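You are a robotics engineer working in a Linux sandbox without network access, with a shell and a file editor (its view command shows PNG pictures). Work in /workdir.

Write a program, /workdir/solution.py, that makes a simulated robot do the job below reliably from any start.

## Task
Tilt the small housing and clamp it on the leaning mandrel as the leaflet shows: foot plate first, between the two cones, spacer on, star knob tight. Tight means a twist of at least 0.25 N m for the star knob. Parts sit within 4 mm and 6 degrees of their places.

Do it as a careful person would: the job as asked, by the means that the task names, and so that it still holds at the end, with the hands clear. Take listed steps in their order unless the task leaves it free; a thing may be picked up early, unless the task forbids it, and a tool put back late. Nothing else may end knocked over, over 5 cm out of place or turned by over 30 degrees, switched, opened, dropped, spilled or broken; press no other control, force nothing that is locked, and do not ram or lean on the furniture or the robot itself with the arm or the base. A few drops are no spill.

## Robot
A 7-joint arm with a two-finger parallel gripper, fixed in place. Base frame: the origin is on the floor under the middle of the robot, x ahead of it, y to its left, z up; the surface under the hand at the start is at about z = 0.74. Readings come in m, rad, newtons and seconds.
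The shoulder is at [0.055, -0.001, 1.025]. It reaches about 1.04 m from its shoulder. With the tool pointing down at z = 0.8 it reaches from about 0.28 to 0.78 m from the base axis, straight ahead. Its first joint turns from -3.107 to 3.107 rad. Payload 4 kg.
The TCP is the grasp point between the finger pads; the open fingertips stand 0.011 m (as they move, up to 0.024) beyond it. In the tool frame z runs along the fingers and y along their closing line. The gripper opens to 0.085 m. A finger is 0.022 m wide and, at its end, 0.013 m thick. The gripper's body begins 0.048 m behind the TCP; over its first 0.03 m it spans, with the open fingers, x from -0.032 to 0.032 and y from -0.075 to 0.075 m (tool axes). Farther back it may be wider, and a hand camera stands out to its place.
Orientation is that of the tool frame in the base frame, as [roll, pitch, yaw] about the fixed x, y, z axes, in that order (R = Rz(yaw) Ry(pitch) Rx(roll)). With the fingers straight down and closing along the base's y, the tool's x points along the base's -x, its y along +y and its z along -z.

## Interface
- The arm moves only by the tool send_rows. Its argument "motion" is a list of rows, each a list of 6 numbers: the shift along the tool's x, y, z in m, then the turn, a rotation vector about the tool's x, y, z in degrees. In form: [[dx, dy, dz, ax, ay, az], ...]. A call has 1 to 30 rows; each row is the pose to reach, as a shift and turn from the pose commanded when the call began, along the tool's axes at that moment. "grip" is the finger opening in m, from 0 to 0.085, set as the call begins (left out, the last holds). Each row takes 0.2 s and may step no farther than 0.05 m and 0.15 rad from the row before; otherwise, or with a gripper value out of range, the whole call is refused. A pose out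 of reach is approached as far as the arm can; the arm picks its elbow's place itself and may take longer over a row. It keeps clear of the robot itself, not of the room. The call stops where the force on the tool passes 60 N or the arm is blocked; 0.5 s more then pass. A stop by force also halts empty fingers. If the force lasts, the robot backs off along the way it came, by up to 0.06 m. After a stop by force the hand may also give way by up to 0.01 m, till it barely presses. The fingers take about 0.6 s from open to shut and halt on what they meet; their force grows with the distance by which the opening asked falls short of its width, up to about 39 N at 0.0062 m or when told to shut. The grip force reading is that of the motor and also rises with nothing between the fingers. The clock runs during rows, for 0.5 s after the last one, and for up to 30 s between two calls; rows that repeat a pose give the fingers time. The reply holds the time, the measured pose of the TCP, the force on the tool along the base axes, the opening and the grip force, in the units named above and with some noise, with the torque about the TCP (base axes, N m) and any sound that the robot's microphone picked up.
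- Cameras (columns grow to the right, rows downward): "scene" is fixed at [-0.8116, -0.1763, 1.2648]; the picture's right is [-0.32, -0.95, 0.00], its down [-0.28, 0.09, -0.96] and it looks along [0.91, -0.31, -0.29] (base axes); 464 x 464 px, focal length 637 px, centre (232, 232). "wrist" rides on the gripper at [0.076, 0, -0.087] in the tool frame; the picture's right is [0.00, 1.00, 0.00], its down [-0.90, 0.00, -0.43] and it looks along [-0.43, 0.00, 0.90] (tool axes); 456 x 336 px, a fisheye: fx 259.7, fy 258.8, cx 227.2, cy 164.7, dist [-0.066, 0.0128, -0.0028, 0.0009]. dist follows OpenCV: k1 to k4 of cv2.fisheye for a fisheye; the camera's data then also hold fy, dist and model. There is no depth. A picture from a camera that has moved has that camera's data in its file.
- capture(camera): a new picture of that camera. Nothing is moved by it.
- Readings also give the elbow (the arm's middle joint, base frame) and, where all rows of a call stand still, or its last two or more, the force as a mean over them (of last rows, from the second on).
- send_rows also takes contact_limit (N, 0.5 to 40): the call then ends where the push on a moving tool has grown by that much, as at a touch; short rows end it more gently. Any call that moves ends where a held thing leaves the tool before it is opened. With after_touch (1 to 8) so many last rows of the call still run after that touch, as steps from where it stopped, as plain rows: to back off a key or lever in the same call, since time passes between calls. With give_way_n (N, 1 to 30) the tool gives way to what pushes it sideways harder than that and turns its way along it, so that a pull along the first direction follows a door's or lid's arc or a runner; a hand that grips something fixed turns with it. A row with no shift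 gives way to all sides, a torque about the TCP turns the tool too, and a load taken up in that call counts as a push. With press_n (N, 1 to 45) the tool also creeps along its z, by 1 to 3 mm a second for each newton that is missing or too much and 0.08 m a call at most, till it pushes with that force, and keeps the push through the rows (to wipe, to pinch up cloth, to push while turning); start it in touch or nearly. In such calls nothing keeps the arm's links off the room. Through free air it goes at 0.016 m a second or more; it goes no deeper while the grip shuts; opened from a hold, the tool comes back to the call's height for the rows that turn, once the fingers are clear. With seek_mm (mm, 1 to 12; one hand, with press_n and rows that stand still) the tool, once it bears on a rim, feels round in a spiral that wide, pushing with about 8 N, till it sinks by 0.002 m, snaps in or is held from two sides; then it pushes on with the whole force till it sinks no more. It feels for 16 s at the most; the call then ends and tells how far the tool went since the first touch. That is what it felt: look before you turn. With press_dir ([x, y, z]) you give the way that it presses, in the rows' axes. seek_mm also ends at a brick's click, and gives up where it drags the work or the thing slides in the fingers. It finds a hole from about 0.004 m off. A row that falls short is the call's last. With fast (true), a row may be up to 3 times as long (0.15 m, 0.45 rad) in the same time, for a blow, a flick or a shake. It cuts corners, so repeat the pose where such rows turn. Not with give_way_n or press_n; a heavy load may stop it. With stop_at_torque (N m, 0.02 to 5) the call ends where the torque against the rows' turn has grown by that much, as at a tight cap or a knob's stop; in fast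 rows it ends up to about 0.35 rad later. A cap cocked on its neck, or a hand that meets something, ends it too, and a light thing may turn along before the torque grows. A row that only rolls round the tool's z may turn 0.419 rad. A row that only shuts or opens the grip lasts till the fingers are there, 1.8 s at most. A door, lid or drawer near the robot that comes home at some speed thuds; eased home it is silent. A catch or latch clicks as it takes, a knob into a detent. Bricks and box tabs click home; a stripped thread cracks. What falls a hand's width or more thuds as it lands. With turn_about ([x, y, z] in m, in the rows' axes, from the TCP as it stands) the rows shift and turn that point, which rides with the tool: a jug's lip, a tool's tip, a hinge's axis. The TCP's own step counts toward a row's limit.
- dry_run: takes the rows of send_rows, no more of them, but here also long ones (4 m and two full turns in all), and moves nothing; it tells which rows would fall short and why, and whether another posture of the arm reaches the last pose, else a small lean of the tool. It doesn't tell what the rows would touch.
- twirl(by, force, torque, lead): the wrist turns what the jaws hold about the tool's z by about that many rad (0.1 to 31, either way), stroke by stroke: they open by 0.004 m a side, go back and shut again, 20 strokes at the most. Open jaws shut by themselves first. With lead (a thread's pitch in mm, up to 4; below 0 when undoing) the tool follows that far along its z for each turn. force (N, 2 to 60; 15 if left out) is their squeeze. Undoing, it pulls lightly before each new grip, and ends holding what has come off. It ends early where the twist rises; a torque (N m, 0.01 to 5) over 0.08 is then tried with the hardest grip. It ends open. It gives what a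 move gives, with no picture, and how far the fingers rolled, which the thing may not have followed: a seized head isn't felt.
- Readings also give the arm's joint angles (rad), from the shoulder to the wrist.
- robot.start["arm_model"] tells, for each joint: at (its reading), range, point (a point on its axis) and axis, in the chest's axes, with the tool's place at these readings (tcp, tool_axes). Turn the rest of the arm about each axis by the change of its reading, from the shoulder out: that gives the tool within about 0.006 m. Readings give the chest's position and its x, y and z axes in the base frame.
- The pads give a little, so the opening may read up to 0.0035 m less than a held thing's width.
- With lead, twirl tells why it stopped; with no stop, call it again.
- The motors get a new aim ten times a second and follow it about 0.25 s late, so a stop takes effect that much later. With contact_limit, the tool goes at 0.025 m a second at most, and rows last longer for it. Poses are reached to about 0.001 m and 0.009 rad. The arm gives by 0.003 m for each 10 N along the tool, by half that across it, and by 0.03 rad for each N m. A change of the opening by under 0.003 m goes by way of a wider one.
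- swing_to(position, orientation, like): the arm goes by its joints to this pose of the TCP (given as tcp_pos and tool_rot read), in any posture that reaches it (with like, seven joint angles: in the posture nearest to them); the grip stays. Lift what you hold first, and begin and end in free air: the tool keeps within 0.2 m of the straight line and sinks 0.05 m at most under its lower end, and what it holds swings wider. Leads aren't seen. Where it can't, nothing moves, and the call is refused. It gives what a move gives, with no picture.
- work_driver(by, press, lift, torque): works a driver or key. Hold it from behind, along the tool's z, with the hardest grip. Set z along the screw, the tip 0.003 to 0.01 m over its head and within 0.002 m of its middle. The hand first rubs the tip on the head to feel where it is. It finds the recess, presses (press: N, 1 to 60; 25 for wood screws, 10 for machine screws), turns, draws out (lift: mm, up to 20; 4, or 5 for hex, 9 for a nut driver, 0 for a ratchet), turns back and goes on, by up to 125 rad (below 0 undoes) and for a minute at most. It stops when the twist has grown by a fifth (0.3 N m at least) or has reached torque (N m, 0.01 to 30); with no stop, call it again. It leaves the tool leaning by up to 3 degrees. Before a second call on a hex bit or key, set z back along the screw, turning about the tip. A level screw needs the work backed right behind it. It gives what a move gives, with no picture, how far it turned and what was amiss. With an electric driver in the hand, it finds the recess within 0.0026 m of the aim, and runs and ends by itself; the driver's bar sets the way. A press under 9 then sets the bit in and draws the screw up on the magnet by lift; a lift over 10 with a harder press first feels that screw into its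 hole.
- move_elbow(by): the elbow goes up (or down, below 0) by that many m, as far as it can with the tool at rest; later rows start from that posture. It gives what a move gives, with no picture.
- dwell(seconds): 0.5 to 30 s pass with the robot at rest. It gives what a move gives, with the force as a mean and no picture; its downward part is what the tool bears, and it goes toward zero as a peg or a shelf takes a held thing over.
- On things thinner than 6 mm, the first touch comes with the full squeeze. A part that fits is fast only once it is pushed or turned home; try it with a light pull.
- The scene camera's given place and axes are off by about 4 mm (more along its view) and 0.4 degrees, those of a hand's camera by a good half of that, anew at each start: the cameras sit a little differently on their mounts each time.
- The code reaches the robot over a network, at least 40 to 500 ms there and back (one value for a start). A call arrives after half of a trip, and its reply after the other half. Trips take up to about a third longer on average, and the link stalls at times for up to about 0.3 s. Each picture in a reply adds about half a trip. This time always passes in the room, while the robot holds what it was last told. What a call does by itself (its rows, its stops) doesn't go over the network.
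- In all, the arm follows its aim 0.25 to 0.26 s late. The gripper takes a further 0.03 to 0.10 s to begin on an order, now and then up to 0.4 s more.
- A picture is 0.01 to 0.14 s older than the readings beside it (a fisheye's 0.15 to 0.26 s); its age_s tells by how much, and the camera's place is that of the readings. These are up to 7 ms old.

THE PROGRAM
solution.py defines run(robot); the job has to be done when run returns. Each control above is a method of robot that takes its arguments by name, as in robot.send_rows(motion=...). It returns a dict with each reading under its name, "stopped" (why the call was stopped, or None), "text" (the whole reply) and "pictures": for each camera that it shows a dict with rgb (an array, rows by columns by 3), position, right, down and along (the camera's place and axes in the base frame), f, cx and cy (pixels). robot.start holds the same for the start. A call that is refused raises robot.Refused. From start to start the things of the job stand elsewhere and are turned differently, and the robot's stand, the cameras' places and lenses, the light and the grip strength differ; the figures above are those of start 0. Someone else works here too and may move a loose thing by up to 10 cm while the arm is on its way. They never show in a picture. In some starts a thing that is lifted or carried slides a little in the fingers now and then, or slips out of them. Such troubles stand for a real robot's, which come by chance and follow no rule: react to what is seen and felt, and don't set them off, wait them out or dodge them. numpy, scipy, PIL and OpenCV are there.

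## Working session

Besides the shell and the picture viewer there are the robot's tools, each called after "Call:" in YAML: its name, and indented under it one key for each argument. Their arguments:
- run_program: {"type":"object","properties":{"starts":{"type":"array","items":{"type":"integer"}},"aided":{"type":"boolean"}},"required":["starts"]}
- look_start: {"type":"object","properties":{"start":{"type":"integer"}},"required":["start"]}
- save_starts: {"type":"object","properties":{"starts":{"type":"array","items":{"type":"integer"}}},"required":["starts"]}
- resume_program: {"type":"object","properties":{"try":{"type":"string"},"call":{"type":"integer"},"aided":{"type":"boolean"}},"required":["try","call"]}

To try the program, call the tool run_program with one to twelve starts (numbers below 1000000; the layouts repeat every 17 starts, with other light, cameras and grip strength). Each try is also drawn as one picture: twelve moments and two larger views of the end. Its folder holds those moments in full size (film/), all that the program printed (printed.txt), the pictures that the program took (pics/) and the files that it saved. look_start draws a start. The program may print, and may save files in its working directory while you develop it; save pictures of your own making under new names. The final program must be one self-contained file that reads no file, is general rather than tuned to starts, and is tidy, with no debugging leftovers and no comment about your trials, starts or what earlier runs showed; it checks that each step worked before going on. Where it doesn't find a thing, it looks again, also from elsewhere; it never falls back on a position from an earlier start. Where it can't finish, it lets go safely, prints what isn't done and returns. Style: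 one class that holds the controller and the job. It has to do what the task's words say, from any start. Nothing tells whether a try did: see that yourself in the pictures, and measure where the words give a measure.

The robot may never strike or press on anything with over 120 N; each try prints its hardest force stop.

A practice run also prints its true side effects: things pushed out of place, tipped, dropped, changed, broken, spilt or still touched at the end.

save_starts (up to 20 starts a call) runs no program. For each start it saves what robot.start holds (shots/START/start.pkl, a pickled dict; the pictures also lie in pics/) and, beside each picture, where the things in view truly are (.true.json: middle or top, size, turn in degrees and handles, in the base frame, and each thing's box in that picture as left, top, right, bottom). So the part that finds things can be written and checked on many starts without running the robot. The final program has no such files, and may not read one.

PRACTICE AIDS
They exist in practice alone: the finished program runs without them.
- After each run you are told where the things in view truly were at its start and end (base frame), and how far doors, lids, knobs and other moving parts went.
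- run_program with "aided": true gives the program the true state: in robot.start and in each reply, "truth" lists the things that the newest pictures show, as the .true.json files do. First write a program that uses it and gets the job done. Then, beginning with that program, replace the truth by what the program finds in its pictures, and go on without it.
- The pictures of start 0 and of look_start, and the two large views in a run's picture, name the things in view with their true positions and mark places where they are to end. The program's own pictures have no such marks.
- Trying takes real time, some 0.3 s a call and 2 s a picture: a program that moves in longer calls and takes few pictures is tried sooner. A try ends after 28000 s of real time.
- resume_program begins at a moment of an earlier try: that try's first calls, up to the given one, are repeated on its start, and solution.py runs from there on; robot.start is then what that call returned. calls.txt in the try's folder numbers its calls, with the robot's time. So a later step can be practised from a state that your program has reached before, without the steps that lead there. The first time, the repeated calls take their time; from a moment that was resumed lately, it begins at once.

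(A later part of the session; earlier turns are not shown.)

```bash
cd /workdir/dev; cat vis.py see.py shapes.py
```

```text
from types import SimpleNamespace as Record

import cv2
import numpy as np
from scipy.spatial.transform import Rotation

MM = 1e-3
UP = np.array([0.0, 0.0, 1.0])


def unit(v):
    v = np.asarray(v, float)
    return v / np.linalg.norm(v, axis=-1, keepdims=True)


def turn(rotvec):
    return Rotation.from_rotvec(rotvec).as_matrix()


def rotvec(matrix):
    return Rotation.from_matrix(matrix).as_rotvec()


def level(angle):
    return np.array([np.cos(angle), np.sin(angle), 0.0])


def frame(z, towards):
    """Axes with the given z, and x as near to `towards` as it can be."""
    z = unit(z)
    x = unit(towards - z * np.dot(towards, z))
    return np.column_stack([x, np.cross(z, x), z])


def loop(xy, height):
    """Points and tangents of a closed level curve (given in mm)."""
    points = np.column_stack([xy, np.full(len(xy), height)]) * MM
    return points, unit(np.roll(points, -1, 0) - np.roll(points, 1, 0))


def circle(radius, height, count=40):
    a = np.linspace(0, 2 * np.pi, count, endpoint=False)
    return loop(radius * np.column_stack([np.cos(a), np.sin(a)]), height)


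def solid(profile, bore, curves, walls):
    """A turned body: outer profile (radius, height), bore radius, its sharp edges and
    the stretches of wall whose silhouette can be seen, all in mm."""
    profile = np.array(profile, float) * MM
    flank = []
    for (r0, h0), (r1, h1) in walls:
        count = max(2, int(abs(h1 - h0) / 3))
        for t in (np.arange(count) + 0.5) / count:
            flank.append([(r0 + t * (r1 - r0)) * MM, (h0 + t * (h1 - h0)) * MM, (r1 - r0) / (h1 - h0)])
    return Record(radii=profile[:, 0], heights=profile[:, 1] + 1e-7 * np.arange(len(profile)), bore=bore * MM,
                  points=np.vstack([c[0] for c in curves]), tangents=np.vstack([c[1] for c in curves]),
                  flank=np.array(flank).reshape(-1, 3))


def hidden_by(shape, points, eye):
    """Which points the shape hides from the eye; all in the shape's own frame."""
    ray = unit(eye - points)
    middle = UP * (shape.heights[0] + shape.heights[-1]) / 2
    size = np.hypot(shape.radii.max(), (shape.heights[-1] - shape.heights[0]) / 2)
    nearest = np.sum((middle - points) * ray, axis=1)
    first, last = np.maximum(nearest - size, 0), np.maximum(nearest + size, 0)
    steps = first[:, None] + (last - first)[:, None] * np.linspace(0.08, 1, 40) ** 1.6
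    q = points[:, None] + ray[:, None] * steps[..., None]
    r, h, skin = np.hypot(q[..., 0], q[..., 1]), q[..., 2], 0.25 * MM
    outer = np.minimum(np.interp(h - skin, shape.heights, shape.radii, 0, 0),
                       np.interp(h + skin, shape.heights, shape.radii, 0, 0))
    return ((r < outer - skin) & (r > shape.bore + skin)).any(axis=1)


def outline(shape, eye):
    """Visible edge points of a shape with their tangents, in its own frame."""
    r, h, slope = shape.flank.T
    cosine = (r + slope * (eye[2] - h)) / max(np.hypot(eye[0], eye[1]), 1e-6)
    seen = np.abs(cosine) < 0.9
    points, tangents = [shape.points], [shape.tangents]
    for side in (-1, 1):
        a = np.arctan2(eye[1], eye[0]) + side * np.arccos(cosine[seen])
        out = np.column_stack([np.cos(a), np.sin(a), np.zeros(len(a))])
        points.append(out * r[seen, None] + UP * h[seen, None])
        tangents.append(unit(out * slope[seen, None] + UP))
    points, tangents = np.vstack(points), np.vstack(tangents)
    keep = ~hidden_by(shape, points, eye)
    return points[keep], tangents[keep]


def camera_pose(view, mount):
    return view.position + view.axes @ mount[:3], view.axes @ turn(mount[3:])


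def project(view, points, mount):
    position, axes = camera_pose(view, mount)
    c = (points - position) @ axes
    r = np.hypot(c[..., 0], c[..., 1]) + 1e-12
    angle = np.arctan2(r, c[..., 2])
    if view.dist is None:
        reach = np.tan(np.minimum(angle, 1.5))
    else:
        reach = angle * np.polyval([*view.dist[::-1], 1.0], np.minimum(angle, 1.5) ** 2)
    return view.centre + view.focal * c[..., :2] * (reach / r)[..., None]


def sample(image, pixels):
    """Bilinear look-up; zero outside the picture."""
    flat = pixels.reshape(-1, 2).astype(np.float32)
    count = len(flat)
    flat = np.vstack([flat, np.zeros((-count % 512 or 512, 2), np.float32)]).reshape(-1, 512, 2)
    values = cv2.remap(image, flat, None, cv2.INTER_LINEAR)
    return values.reshape(-1, *image.shape[2:])[:count].reshape(*pixels.shape[:-1], *image.shape[2:])


def nearest_edges(view, pixels, normals, reach):
    """Offset (px) along each normal to the likeliest edge, and how far to trust it."""
    offsets = np.arange(-np.ceil(reach) - 1.5, np.ceil(reach) + 1.6, 0.5)
    line = pixels[:, None] + normals[:, None] * offsets[:, None]
    along = normals[:, None, ::-1] * [1.2, -1.2]
    colour = sum(sample(view.image, line + k * along) for k in (-1, 0, 1)) / 3
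    slope = np.linalg.norm(colour[:, 2:] - colour[:, :-2], axis=2)
    offsets = offsets[1:-1]
    peak = (slope[:, 1:-1] >= slope[:, :-2]) & (slope[:, 1:-1] > slope[:, 2:])
    merit = peak * np.sqrt(slope[:, 1:-1]) * np.exp(-0.5 * (offsets[1:-1] / (0.7 * reach)) ** 2)
    k, rows = merit.argmax(axis=1) + 1, np.arange(len(pixels))
    before, top, after = slope[rows, k - 1], slope[rows, k], slope[rows, k + 1]
    shift = offsets[k] + 0.25 * (before - after) / np.minimum(before - 2 * top + after, -1e-6)
    trust = np.clip((top - 3) / 12, 0, 1) * (merit.max(axis=1) > 0)
    return np.clip(shift, -reach - 2, reach + 2), trust


def match(view, bodies, mount, reach, others=()):
    """Pairs the visible edge points of the bodies (shape, origin, axes) with edges of the picture."""
    eye = camera_pose(view, mount)[0]
    pairs = []
    for index, (shape, origin, axes) in enumerate(bodies):
        local, tangents = outline(shape, (eye - origin) @ axes)
        points = origin + local @ axes.T
        pixels = project(view, points, mount)
        along = project(view, points + 0.1 * MM * tangents @ axes.T, mount) - pixels
        keep = sample(view.free, pixels) > 0.99
        for other, at, turned in [*bodies[:index], *bodies[index + 1:], *others]:
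            keep &= ~hidden_by(other, (points - at) @ turned, (eye - at) @ turned)
        if keep.any():
            normals = unit(along[keep] + 1e-12)[:, ::-1] * [1, -1]
            shift, trust = nearest_edges(view, pixels[keep], normals, reach)
            pairs.append(Record(view=view, body=index, local=local[keep], normals=normals, trust=trust,
                                pixels=pixels[keep] + normals * shift[:, None]))
    return pairs


def fit(place, start, spread, views, reaches, others=(), usual=0.0):
    """Fits parameters to the edges in the views. place(x) gives the bodies and the camera's
    mounting error; `spread` is how far each parameter may be from `usual`."""
    start, spread = np.array(start, float), np.array(spread, float)
    x = start.copy()

    def misses(values):
        bodies, mount = place(values)
        return np.concatenate([np.sum(p.normals * (project(
            p.view, bodies[p.body][1] + p.local @ bodies[p.body][2].T, mount) - p.pixels), axis=1) for p in pairs])

    for reach in reaches:
        pairs = [p for view in views for p in match(view, *place(x), reach, others)]
        if not pairs:
            return Record(x=start, support=0.0, count=0, sigma=spread, pairs=[])
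        trust = np.concatenate([p.trust for p in pairs])
        miss = misses(x)
        jacobian = np.column_stack([(misses(x + 1e-3 * step) - miss) / 1e-3 for step in np.diag(spread)])
        step = np.zeros(len(x))
        for _ in range(6):
            weight = trust / (1 + ((miss + jacobian @ step) / (0.3 * reach)) ** 2) ** 2
            normal = jacobian.T @ (jacobian * weight[:, None]) + np.eye(len(x))
            step = -np.linalg.solve(normal, jacobian.T @ (weight * miss) + (x - usual) / spread)
        x = x + step * spread
    support = float(np.mean(trust * (np.abs(misses(x)) < 1.0)))
    return Record(x=x, support=support, count=len(trust), pairs=pairs,
                  sigma=spread * np.sqrt(np.diag(np.linalg.inv(normal))))


def ramp(value, low, high):
    return np.clip((value - low) / (high - low), 0, 1)


def finger_boxes(opening):
    """Boxes (centre, half size) in the tool frame that hold the fingers and the palm."""
    reach = fingertip(opening)
    boxes = [((0, 0, -0.065), (0.019, 0.04, 0.017))]
    for side in (-1, 1):
        boxes.append(((0, side * (opening / 2 + 0.0065), reach - 0.019), (0.011, 0.0065, 0.019)))
        boxes.append(((0, side * (opening / 2 + 0.016), reach - 0.055), (0.0175, 0.018, 0.014)))
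        boxes.append(((0, side * (opening / 4 + 0.034), -0.058), (0.0175, 0.022, 0.01)))
    return np.array(boxes)


def fingertip(opening):
    """How far the fingertips stand beyond the TCP at this opening."""
    return np.sqrt(0.0572 ** 2 - (opening / 2 - 0.005) ** 2) - 0.0322


def picture_pose(picture):
    axes = np.column_stack([picture[k] for k in ("right", "down", "along")])
    return np.array(picture["position"], float), Rotation.from_matrix(axes).as_matrix()


def make_view(picture, pose, hand=None):
    """A picture with its camera, colour classes and edge maps. `hand` is (TCP, axes, opening)
    for the wrist camera, whose picture shows the fingers."""
    rgb = picture["rgb"].astype(np.float32)
    view = Record(rgb=picture["rgb"], position=pose[0], axes=pose[1], dist=picture.get("dist"),
                  focal=np.array([picture["f"], picture.get("fy", picture["f"])]),
                  centre=np.array([picture["cx"], picture["cy"]]),
                  image=cv2.GaussianBlur(rgb, (0, 0), 0.6), free=np.zeros(rgb.shape[:2], np.float32))
    view.free[3:-3, 3:-3] = 1
    if hand is not None:
        tcp, axes, opening = hand
        rows, columns = np.indices(rgb.shape[:2])
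        view.free[np.hypot(columns - view.centre[0], rows - view.centre[1]) > 0.97 * view.focal[0]] = 0
        corners = np.array([(x, y, z) for x in (-1, 0, 1) for y in (-1, 0, 1) for z in (-1, 0, 1)])
        for centre, half in finger_boxes(opening):
            pixels = project(view, tcp + (centre + corners * half) @ axes.T, NO_ERROR)
            hull = cv2.convexHull(pixels.round().astype(np.int32))
            cv2.fillConvexPoly(view.free, hull, 0)
            cv2.polylines(view.free, [hull], True, 0, 7)
    view.classes = colour_classes(view)
    view.edges = edge_maps(view.image) * view.free[..., None]
    return view


def colour_classes(view):
    """How much each pixel looks like each material, with the green bench as the colour reference."""
    spots = grid(np.array([0, 0, BENCH]), 1.0, 0.015)
    pixels = project(view, spots[np.hypot(spots[:, 0], spots[:, 1]) > 0.3], NO_ERROR)
    seen = sample(view.image, pixels[sample(view.free, pixels) > 0.99]) + 1
    if len(seen) < 50:
        seen = view.image[::4, ::4].reshape(-1, 3) + 1
    green = 2 * seen[:, 1] / (seen[:, 0] + seen[:, 2]) * (seen[:, 1] > seen[:, 2]) * (seen[:, 1] > 40)
    bench = np.median(seen[green >= np.percentile(green, 70)], axis=0)
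    r, g, b = np.moveaxis((view.image + 4) / (bench + 4) * np.float32([0.81, 1, 0.85]), 2, 0)
    red, blue = np.log(r / g), np.log(b / g)
    grey = ramp(np.hypot(red, blue), 0.19, 0.10)
    classes = {
        "blue": ramp(blue, 0.3, 0.55),
        "orange": ramp(red, 0.32, 0.48) * ramp(blue, -0.15, -0.3),
        "white": grey * ramp(g, 0.95, 1.2),
        "black": ramp(g, 0.9, 0.7) * ramp(np.abs(red), 0.17, 0.1) * ramp(np.abs(blue), 0.35, 0.25),
        "brass": ramp(-blue - 1.5 * red, 0.1, 0.25) * ramp(red, -0.05, 0.03),
        "steel": grey * ramp(g, 0.5, 0.8),
        "ground": np.maximum(ramp(np.hypot(red + 0.21, blue + 0.17), 0.19, 0.11),
                             ramp(np.hypot(red - 0.15, blue + 0.33), 0.24, 0.16) * ramp(g, 0.6, 0.8)),
    }
    return {name: (value * view.free).astype(np.float32) for name, value in classes.items()}


def edge_maps(image):
    """For eight directions, how clearly an edge with that normal lies at or next to each pixel."""
    gx, gy = cv2.Sobel(image, cv2.CV_32F, 1, 0) / 8, cv2.Sobel(image, cv2.CV_32F, 0, 1) / 8
    slopes = [np.linalg.norm(gx * np.cos(a) + gy * np.sin(a), axis=2) for a in np.arange(8) * np.pi / 8]
    maps = [ramp(slopes[k] - 2 * slopes[k - 4], 2, 12).astype(np.float32) for k in range(8)]
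    return np.dstack([cv2.GaussianBlur(cv2.dilate(m, np.ones((2, 2))), (0, 0), 0.9) for m in maps])


def grid(centre, half, step):
    offsets = np.arange(-half, half + step / 2, step)
    return centre + np.stack(np.meshgrid(offsets, offsets, [0.0], indexing="ij"), axis=-1).reshape(-1, 3)


def blobs(view, colour, centre, half, size, mount, count):
    """Places on the level of `centre` where a colour is densest over a patch of this size."""
    step = size / 5
    spots = grid(centre, half, step)
    side = round(len(spots) ** 0.5)
    plan = sample(view.classes[colour], project(view, spots, mount)).reshape(side, side)
    plan = cv2.GaussianBlur(plan, (0, 0), 2.0)
    distance = np.hypot(spots[:, 0], spots[:, 1])
    peaks = (plan == cv2.dilate(plan, np.ones((7, 7)))).ravel() & (distance > 0.2) & (distance < 1.0)
    around = sample(view.classes["ground"], project(view, spots[peaks, None] + circle(1.3 * size / MM, 0, 16)[0], mount))
    strength = plan.ravel()[peaks] * ramp(around.mean(axis=1), 0.1, 0.45)
    order = np.argsort(-strength)[:count]
    return spots[peaks][order[strength[order] > 0.03]]


def best_shift(view, bodies, mount, half, ways=np.eye(3)[:2], gap=0.0):
    """Slides the bodies along two ways, by `gap` at least, to where their edges match best:
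    (score, shift)."""
    eye = camera_pose(view, mount)[0]
    points, tangents = [], []
    for shape, origin, axes in bodies:
        local, along = outline(shape, (eye - origin) @ axes)
        points.append(origin + local @ axes.T)
        tangents.append(along @ axes.T)
    stride = 1 + sum(map(len, points)) // 120
    points, tangents = np.vstack(points)[::stride], np.vstack(tangents)[::stride]
    pixels = project(view, points, mount)
    along = project(view, points + 0.1 * MM * tangents, mount) - pixels
    bins = np.round(np.arctan2(-along[:, 0], along[:, 1]) * 8 / np.pi).astype(int) % 8
    flow = np.stack([project(view, points + MM * way, mount) - pixels for way in ways]) / MM
    shifts = grid(np.zeros(3), half, max(half / 50, 1.5 / np.linalg.norm(flow, axis=2).mean(axis=1).max()))[:, :2]
    shifts = shifts[np.linalg.norm(shifts, axis=1) >= gap]
    moved = np.round(pixels + np.tensordot(shifts, flow, 1)).astype(int)
    moved = np.clip(moved, 0, np.array(view.free.shape[::-1]) - 1)
    scores = view.edges[moved[..., 1], moved[..., 0], bins].mean(axis=1)
    return scores.max(), shifts[scores.argmax()] @ ways


BENCH = 0.74
BOARD = BENCH + 0.009
NO_ERROR = np.zeros(6)

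SHAFT = solid([(33, -85), (33, 0), (8, 0), (8, 145), (6, 148), (6, 162)], -1,
              [circle(32.7, 0, 60), circle(5.0, 162, 24), circle(7.9, 144.3, 24)],
              [((8, 5), (8, 144)), ((5.9, 149), (5.9, 160))])
FOOT = solid([(71, 0), (71, 12), (50, 12), (50, 80)], -1, [circle(71, 2, 70), circle(71, 12, 70)], [])
PEG = solid([(7, 0), (7, 12)], -1, [circle(6.8, 12, 24)], [])
TIP = 0.162
LEAN = np.radians(40)
ROOT_HEIGHT = 0.1035


def mandrel_bodies(x):
    """x: the middle of the disc's face, heading, lean, and the foot's offset from its usual place."""
    axes = frame(level(x[3]) * np.cos(x[4]) + UP * np.sin(x[4]), UP)
    foot = np.array([x[0], x[1], BENCH]) + turn(UP * x[3]) @ (x[5:8] + [-0.0345, 0, 0])
    return [(SHAFT, x[:3], axes), (FOOT, foot, np.eye(3))]


WRIST_BOXES = np.array([((0, 0, -0.066), (0.032, 0.075, 0.018)),
                        ((0, 0, -0.11), (0.04, 0.045, 0.035)),
                        ((0, 0, -0.23), (0.047, 0.047, 0.09)),
                        ((0.07, 0, -0.098), (0.032, 0.02, 0.027)),
                        ((-0.05, 0, -0.115), (0.018, 0.025, 0.025)),
                        ((0.06, 0, -0.158), (0.028, 0.048, 0.018))])


def star(height):
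    a = np.linspace(0, 2 * np.pi, 60, endpoint=False)
    return loop((22.3 + 1.65 * np.cos(5 * a))[:, None] * np.column_stack([np.cos(a), np.sin(a)]), height)


def foot_plate(height):
    along = np.array([-24, -22, -12, -8, -4, 0, 4, 8, 12, 22, 24])
    side = np.column_stack([np.full(len(along), 34), along, np.full(len(along), height)]) * MM
    quarters = [turn(UP * k * np.pi / 2) for k in range(4)]
    return np.vstack([side @ q.T for q in quarters]), np.repeat([q[:, 1] for q in quarters], len(along), axis=0)


def part(name, colour, shape, share, floor, width, grip, bite, seat, lean, sides=0):
    """A loose part. At least `share` of its outline has its colour; it usually stands on `floor`.
    The pads take it over `width`, at `grip` above its lower face, and reach `bite` beyond that.
    Mounted, its lower face is `seat` from the mandrel's disc (all in mm). The hand may lean against
    its axis by `lean` degrees; `sides` is its symmetry (0: round)."""
    return Record(name=name, colour=colour, shape=shape, share=share, floor=floor, width=width * MM,
                  grip=grip * MM, bite=bite * MM, seat=seat * MM, lean=np.radians(lean), sides=sides,
                  height=shape.heights[-1], radius=shape.radii.max())


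ORANGE = part("orange cone", "orange", solid(
    [(28, 0), (28, 9.6), (21.5, 9.6), (21.5, 34), (12.6, 54)], 8.3,
    [circle(28, 0), circle(28, 9.6), circle(21.5, 9.6), circle(12.6, 54), circle(8.4, 53, 30), circle(8.4, 0, 30)],
    [((21.5, 12), (21.5, 33)), ((20.6, 36), (13.5, 52))]),
    share=0.6, floor=BOARD, width=43, grip=25, bite=8, seat=0, lean=25)
HOUSING = part("housing", "steel", solid(
    [(34, 0), (34, 3), (25, 3), (25, 110)], 22.3,
    [foot_plate(3), foot_plate(0), circle(25, 110, 50), circle(22.3, 110, 50), circle(22.3, 0)],
    [((25, 25), (25, 108))]),
    share=0.15, floor=BENCH, width=50, grip=99, bite=11, seat=10, lean=25, sides=4)
WHITE = part("white cone", "white", solid(
    [(13, 0), (21.5, 18), (21.5, 22), (28, 22), (28, 34)], 8.3,
    [circle(13, 0, 30), circle(28, 22.4), circle(28, 34, 60), circle(8.2, 33.6, 30), circle(8.2, 0, 24)],
    [((13, 0), (21.5, 18)), ((28, 23), (28, 33))]),
    share=0.75, floor=BOARD, width=56, grip=28, bite=11, seat=98, lean=13)
SPACER = part("spacer", "brass", solid(
    [(15, 0), (15, 16)], 8.3,
    [circle(14.9, 0.3), circle(14.9, 16), circle(8.3, 16, 30), circle(8.3, 0, 24)],
    [((15, 1), (15, 15))]),
    share=0.3, floor=BOARD, width=30, grip=9.5, bite=6.5, seat=132, lean=13)
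KNOB = part("star knob", "black", solid(
    [(12, 0), (12, 14), (21, 14), (21, 28)], 6,
    [star(28), star(14), circle(6.3, 28, 20), circle(12, 0, 24)], []),
    share=0.75, floor=BENCH, width=48, grip=21, bite=12, seat=148, lean=20, sides=5)
PARTS = [ORANGE, HOUSING, WHITE, SPACER, KNOB]
```

```bash
cd /workdir/dev; cat find.py kin.py ctl.py
```

```text
def fit_mandrel(views, x, reaches=(5, 3, 2, 1.5, 1.5)):
    """Fits the mandrel (x[:8]) together with the wrist camera's mounting error (x[8:])."""
    usual = np.array([x[0], x[1], BENCH + ROOT_HEIGHT, x[3], LEAN, 0, 0, 0, *NO_ERROR])
    spread = [0.01, 0.01, 0.0006, 0.1, 0.001] + [0.0005] * 3 + [0.0012] * 3 + [0.0025] * 3
    return fit(lambda v: (mandrel_bodies(v), v[8:]), x, spread, views, reaches, usual=usual)


def match_mandrel(view, foot, headings, half):
    """Rough parameters of the mandrel for each heading, with their scores, the best first."""
    found = []
    for heading in headings:
        x = np.array([*(foot + 0.0345 * level(heading))[:2], BENCH + ROOT_HEIGHT, heading, LEAN, 0, 0, 0, *NO_ERROR])
        score, shift = best_shift(view, mandrel_bodies(x), NO_ERROR, half)
        x[:3] += shift
        found.append((score, x))
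    return sorted(found, key=lambda pair: -pair[0])


def spot_mandrel(view):
    """The best match for the mandrel in one view: (score, parameters)."""
    seeds = blobs(view, "blue", UP * (BENCH + 0.02), 1.0, 0.1, NO_ERROR, 2)
    found = [match_mandrel(view, seed, np.radians(np.arange(0, 360, 6)), 0.045)[0] for seed in seeds]
    return max(found, key=lambda pair: pair[0], default=(0.0, None))


def place_mandrel(views, rough):
    """The best of several fits around a rough match."""
    foot = mandrel_bodies(rough)[1][1]
    starts = [x for view in views for _, x in match_mandrel(view, foot, rough[3] + np.radians(np.arange(-12, 13, 2)), 0.03)[:4]]
    return max((fit_mandrel(views, x) for x in starts), key=lambda result: result.support)


def colour_share(view, part, origin, axes, mount):
    """How much more of the part's colour lies inside its outline than around it."""
    shape = part.shape
    rim = np.vstack([circle(r / MM, h / MM, 12)[0] for r, h in zip(shape.radii, shape.heights)])
    hull = cv2.convexHull(project(view, origin + rim @ axes.T, mount).astype(np.float32))[:, 0]
    corners = np.vstack([hull, (hull + np.roll(hull, 1, 0)) / 2])
    middle = (hull.min(axis=0) + hull.max(axis=0)) / 2
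    shares = []
    for scales in ((0.3, 0.5, 0.65, 0.8), (1.25, 1.45)):
        pixels = middle + np.multiply.outer(scales, corners - middle)
        shares.append(sample(view.classes[part.colour], pixels).sum() / (sample(view.free, pixels).sum() + 3))
    return shares[0] - shares[1]


def refine(view, part, origin, axes, mount, spread, ways=np.eye(3), others=(), reaches=(4, 3, 2, 1.5, 1.5)):
    """Fits a part's pose near the given one. `spread` limits its shifts along and turns about `ways`."""
    pivot = origin + axes[:, 2] * part.grip

    def place(x):
        turned = turn(ways @ x[3:])
        return [(part.shape, pivot + turned @ (origin - pivot) + ways @ x[:3], turned @ axes)], mount

    result = fit(place, np.zeros(6), np.maximum(spread, 1e-5), [view], reaches, others)
    _, result.origin, result.axes = place(result.x)[0][0]
    shown = result.count / len(outline(part.shape, (view.position - origin) @ axes)[0])
    result.share = colour_share(view, part, result.origin, result.axes, mount)
    result.support *= ramp(shown, 0.1, 0.45)
    result.merit = result.support * ramp(result.share, 0, part.share)
    return result


def spot_part(view, part, centre, half, mount, others):
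    """Matches for a standing part within `half` of a place on the bench, the best first."""
    seeds = list(blobs(view, part.colour, np.array([*centre[:2], BENCH + 0.8 * part.height]), half, 2 * part.radius, mount, 4))
    if part is HOUSING:
        seeds += list(blobs(view, part.colour, np.array([*centre[:2], BENCH]), half, 2 * part.radius, mount, 5))
    found = []
    for seed in seeds:
        tries = []
        for yaw in np.arange(4 if part.sides else 1) * np.pi / 2 / max(part.sides, 1):
            origin, axes = np.array([*seed[:2], part.floor]), turn(UP * yaw)
            score, shift = best_shift(view, [(part.shape, origin, axes)], mount, 0.008 + part.height / 3)
            tries.append((score, origin + shift, axes))
        _, origin, axes = max(tries, key=lambda t: t[0])
        found.append(refine(view, part, origin, axes, mount, [0.005, 0.005, 0.001, 0, 0, 0.2], others=others))
    return sorted(found, key=lambda result: -result.merit)


def spot_leaflet(view, mount):
    """Points on a roof over each wide white patch on the bench: the leaflet on its stand."""
    spots = grid(UP * BENCH, 1.0, 0.01)
    side = round(len(spots) ** 0.5)
    plan = (sample(view.classes["white"], project(view, spots, mount)) > 0.5).astype(np.uint8).reshape(side, side)
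    plan = cv2.morphologyEx(plan, cv2.MORPH_CLOSE, np.ones((4, 4), np.uint8))
    plan = cv2.morphologyEx(plan, cv2.MORPH_OPEN, np.ones((11, 11), np.uint8))
    inward = 0.01 * cv2.distanceTransform(plan, cv2.DIST_L2, 3).ravel()
    keep = (inward > 0) & (inward < 0.1) & (np.hypot(spots[:, 0], spots[:, 1]) > 0.5)
    return (spots + UP * 1.8 * inward[:, None])[keep]


def arm_chain(start):
    """The arm's joints in the base frame, from the model that comes with the first reading."""
    model, chest, axes = start["arm_model"], np.array(start["chest position"]), np.array(start["chest axes"]).T
    return Record(at=np.array(model["at"]), range=np.array(model["range"]),
                  points=chest + np.array(model["point"]) @ axes.T, axes=unit(np.array(model["axis"]) @ axes.T),
                  tcp=chest + axes @ model["tcp"], tool=axes @ np.array(model["tool_axes"]).T)


def forward(chain, joints):
    """TCP, tool axes, and each joint's point and axis at these joint angles."""
    turned, shift, points, axes = np.eye(3), np.zeros(3), [], []
    for point, axis, own in zip(chain.points, chain.axes, turn(chain.axes * (joints - chain.at)[:, None])):
        points.append(turned @ point + shift)
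        axes.append(turned @ axis)
        turned = turned @ own
        shift = points[-1] - turned @ point
    return turned @ chain.tcp + shift, turned @ chain.tool, np.array(points), np.array(axes)


def inverse(chain, position, axes, joints):
    """Joint angles near the given ones that reach a pose, kept away from their limits; or None."""
    low, high = chain.range.T
    for _ in range(60):
        tcp, tool, points, hinges = forward(chain, joints)
        error = np.concatenate([position - tcp, 0.3 * rotvec(axes @ tool.T)])
        jacobian = np.vstack([np.cross(hinges, tcp - points).T, 0.3 * hinges.T])
        inverse_map = jacobian.T @ np.linalg.inv(jacobian @ jacobian.T + 1e-4 * np.eye(6))
        relief = np.maximum(low + 0.4 - joints, 0) - np.maximum(joints - high + 0.4, 0)
        relief[2] -= 0.1 * joints[2]
        relief -= inverse_map @ jacobian @ relief
        step = inverse_map @ error + 0.5 * relief
        if np.linalg.norm(error) < 5e-4 and np.abs(step).max() < 0.01:
            break
        joints = np.clip(joints + step / max(1.0, np.abs(step).max() / 0.35), low, high)
    return joints if np.linalg.norm(error) < 2e-3 else None


def wrap(angle, period=2 * np.pi):
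    return (angle + period / 2) % period - period / 2


def bearing(v):
    return np.arctan2(v[1], v[0])


def swivel(start, end):
    """The shortest turn, as a rotation vector, that takes one direction into another."""
    axis = np.cross(start, end)
    return axis / max(np.linalg.norm(axis), 1e-9) * np.arctan2(np.linalg.norm(axis), np.dot(start, end))


def pointing_down(yaw, lean=0.0):
    """Tool axes with x along `yaw` and the fingers leaning that way by `lean`."""
    return frame(-UP, level(yaw)) @ turn([0, lean, 0])


def surface(shape, origin, axes):
    """Points all over a body, for measuring clearance."""
    heights = np.union1d(shape.heights, np.arange(shape.heights[0], shape.heights[-1], 0.008))
    radii = np.interp(heights, shape.heights, shape.radii)
    rings = [circle(r / MM, h / MM, 8 + int(600 * r))[0] for r, h in zip(radii, heights)]
    return origin + np.vstack([shape.points[::2], *rings]) @ axes.T


def clearance(points, boxes, corners, axes):
    """The least distance between the points and the hand's boxes along a path of straight legs."""
    least = 0.1
    for start, end in zip(corners, corners[1:]):
        for position in np.linspace(start, end, 2 + int(np.linalg.norm(end - start) / 0.02)):
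            local = (points - position) @ axes
            local = local[np.hypot(local[:, 0], local[:, 1]) < 0.13]
            gaps = np.maximum(np.abs(local[:, None] - boxes[:, 0]) - boxes[:, 1], 0)
            least = np.linalg.norm(gaps, axis=2).min(initial=least)
    return least


OPEN = 0.085
CLEAR = BENCH + 0.26
HOVER = BENCH + 0.15
TWIST = 0.5


class MandrelJob:
    """The controller and the job. RuntimeError: it can't go on; InterruptedError: a held part is lost."""

    def __init__(self, robot):
        self.robot = robot
        self.chain = arm_chain(robot.start)
        self.held = None
        self.hold = None
        self.read(robot.start)
        position, axes = picture_pose(robot.start["pictures"]["wrist"])
        self.camera = (position - self.position) @ self.axes, self.axes.T @ axes
        self.mount = NO_ERROR
        self.mandrel = None
        self.root = None
        self.shaft = None
        self.mounted = []
        self.loose = {}
        self.misread = []
        self.clutter = np.zeros((0, 3))

    # ------------------------------------------------------------------ controller

    def read(self, reply):
        """Takes in a reply; True unless the call was stopped. The joint angles give a steadier
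        pose than the pose reading does."""
        self.state = reply
        self.joints = np.array(reply["joint angles"])
        self.position, self.axes = forward(self.chain, self.joints)[:2]
        self.force = np.array(reply.get("mean force", reply["contact_force"]))
        if self.held is not None and reply["opening"] < 0.5 * self.held.width:
            name, self.held = self.held.name, None
            raise InterruptedError(f"the {name} slipped out of the fingers")
        return not reply["stopped"]

    def send(self, rows, **options):
        done = self.read(self.robot.send_rows(motion=np.asarray(rows, float).tolist(), **options))
        if not done and self.held is not None:
            self.pause()
        return done

    def pause(self):
        self.read(self.robot.send_rows(motion=[[0.0] * 6] * 3))

    def follow(self, poses, step=0.04, **options):
        """Goes through the poses in straight lines; True unless it was stopped."""
        path = [(self.position, self.axes)]
        for position, axes in poses:
            origin, turned = path[-1]
            twist = rotvec(axes @ turned.T)
            count = int(max(np.linalg.norm(position - origin) / step, np.linalg.norm(twist) / 0.12)) + 1
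            path += [(origin + (position - origin) * t, turn(twist * t) @ turned) for t in np.arange(1, count + 1) / count]
        for first in range(0, len(path) - 1, 30):
            origin, turned = path[first]
            rows = [[*(p - origin) @ turned, *np.degrees(rotvec(turned.T @ a))] for p, a in path[first + 1:first + 31]]
            if not self.send(rows, **options):
                return False
        return True

    def move(self, position, axes, **options):
        return self.follow([(position, axes)], **options)

    def settle(self, position, axes, within=0.8 * MM):
        """Works off what is left of the arm's error across the tool."""
        for _ in range(4):
            error, twist = position - self.position, rotvec(axes @ self.axes.T)
            if np.linalg.norm(error @ self.axes * [1, 1, 0.4]) < within and np.linalg.norm(twist) < 0.012:
                break
            share = max(0.5, 1 - MM / np.linalg.norm(error))
            self.follow([(self.position + share * error, turn(0.7 * twist) @ self.axes)] * 2, step=0.01)

    def grip(self, opening):
        self.send([[0] * 6], grip=float(np.clip(opening, 0, OPEN)))

    def let_go(self, gap=0.016):
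        self.held = None
        self.grip(self.state["opening"] + gap)

    def posture(self, position, axes):
        """Joint angles for a pose with the elbow up and room to spare at every limit, or None."""
        upright = turn(swivel(axes[:, 2], -UP)) @ axes
        seed = np.array([bearing(position), 0.5, 0, 1.6, 0, 1.0, wrap(bearing(upright[:, 0]) - bearing(position))])
        joints = inverse(self.chain, position, axes, seed)
        if joints is None or np.abs(joints[:, None] - self.chain.range).min() < 0.15 or joints[3] < 0.4:
            return None
        return joints

    def gate(self, position, axes, hang):
        """The point over everything on the bench from which a pose is approached, back along
        the tool and within easy reach. `hang` is how far hand or load reach below the TCP."""
        point = position + axes[:, 2] * max(0.0, CLEAR + hang - position[2]) / min(axes[2, 2], -0.5)
        point[2] = max(point[2], CLEAR + hang)
        shoulder = self.chain.points[1]
        while max(np.linalg.norm(point + 0.31 * back - shoulder) for back in (UP, -axes[:, 2])) > 0.71 \
                and np.hypot(point[0], point[1]) > 0.4:
            point = point - 0.005 * level(bearing(point - shoulder))
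        return point

    def travel(self, position, axes):
        """Goes to a pose over everything on the bench: up, round the base with any load hanging
        straight, and down."""
        plumb = UP if self.held is None else -self.hold[1][:, 2]
        hang = 0.03 if self.held is None else max(0.03, self.hold[0] @ plumb + 0.01)
        step = 0.04 if self.held is None else 0.025
        gates = [self.gate(self.position, self.axes, hang), self.gate(position, axes, hang)]
        poses = [(gates[0], self.axes)]
        if self.held is None and abs(self.joints[2]) > 0.8 and self.follow(poses) and self.swing(gates[1], axes):
            poses = []
        else:
            upright = [turn(swivel(a @ plumb, -UP)) @ a for a in (self.axes, axes)]
            ends = np.array([[bearing(p), np.hypot(p[0], p[1]), p[2], wrap(bearing(a[:, 0]) - bearing(p))]
                             for p, a in zip(gates, upright)])
            ends[0, 3] = self.joints[6] + wrap(ends[0, 3] - self.joints[6])
            count = 2 + int(np.abs(ends[1] - ends[0]) @ [4, 0, 0, 1])
            for azimuth, radius, height, roll in np.linspace(*ends, count):
                poses.append((level(azimuth) * radius + UP * height,
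                              turn(UP * (azimuth + roll - bearing(upright[1][:, 0]))) @ upright[1]))
            if self.held is None:
                poses.append((gates[1], axes))
        if not self.follow([*poses, (position, axes)], step=step):
            raise RuntimeError(f"the arm was stopped on its way ({self.state['stopped']})")

    def swing(self, position, axes):
        """Goes to a pose in free air by the joints, so that the elbow ends up."""
        joints = self.posture(position, axes)
        try:
            return joints is not None and self.read(self.robot.swing_to(
                position=position.tolist(), like=joints.tolist(),
                orientation=Rotation.from_matrix(axes).as_euler("xyz").tolist()))
        except self.robot.Refused:
            return False

    def look(self):
        """A wrist picture, taken with the arm at rest."""
        self.pause()
        picture = self.robot.capture(camera="wrist")["pictures"]["wrist"]
        pose = self.position + self.axes @ self.camera[0], self.axes @ self.camera[1]
        return make_view(picture, pose, (self.position, self.axes, self.state["opening"]))

    def look_around(self, azimuth, radius=0.56):
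        """A wide view of the bench in one direction from the robot."""
        self.travel(level(azimuth) * radius + UP * (BENCH + 0.37), pointing_down(azimuth, 0.3))
        return self.look()
```

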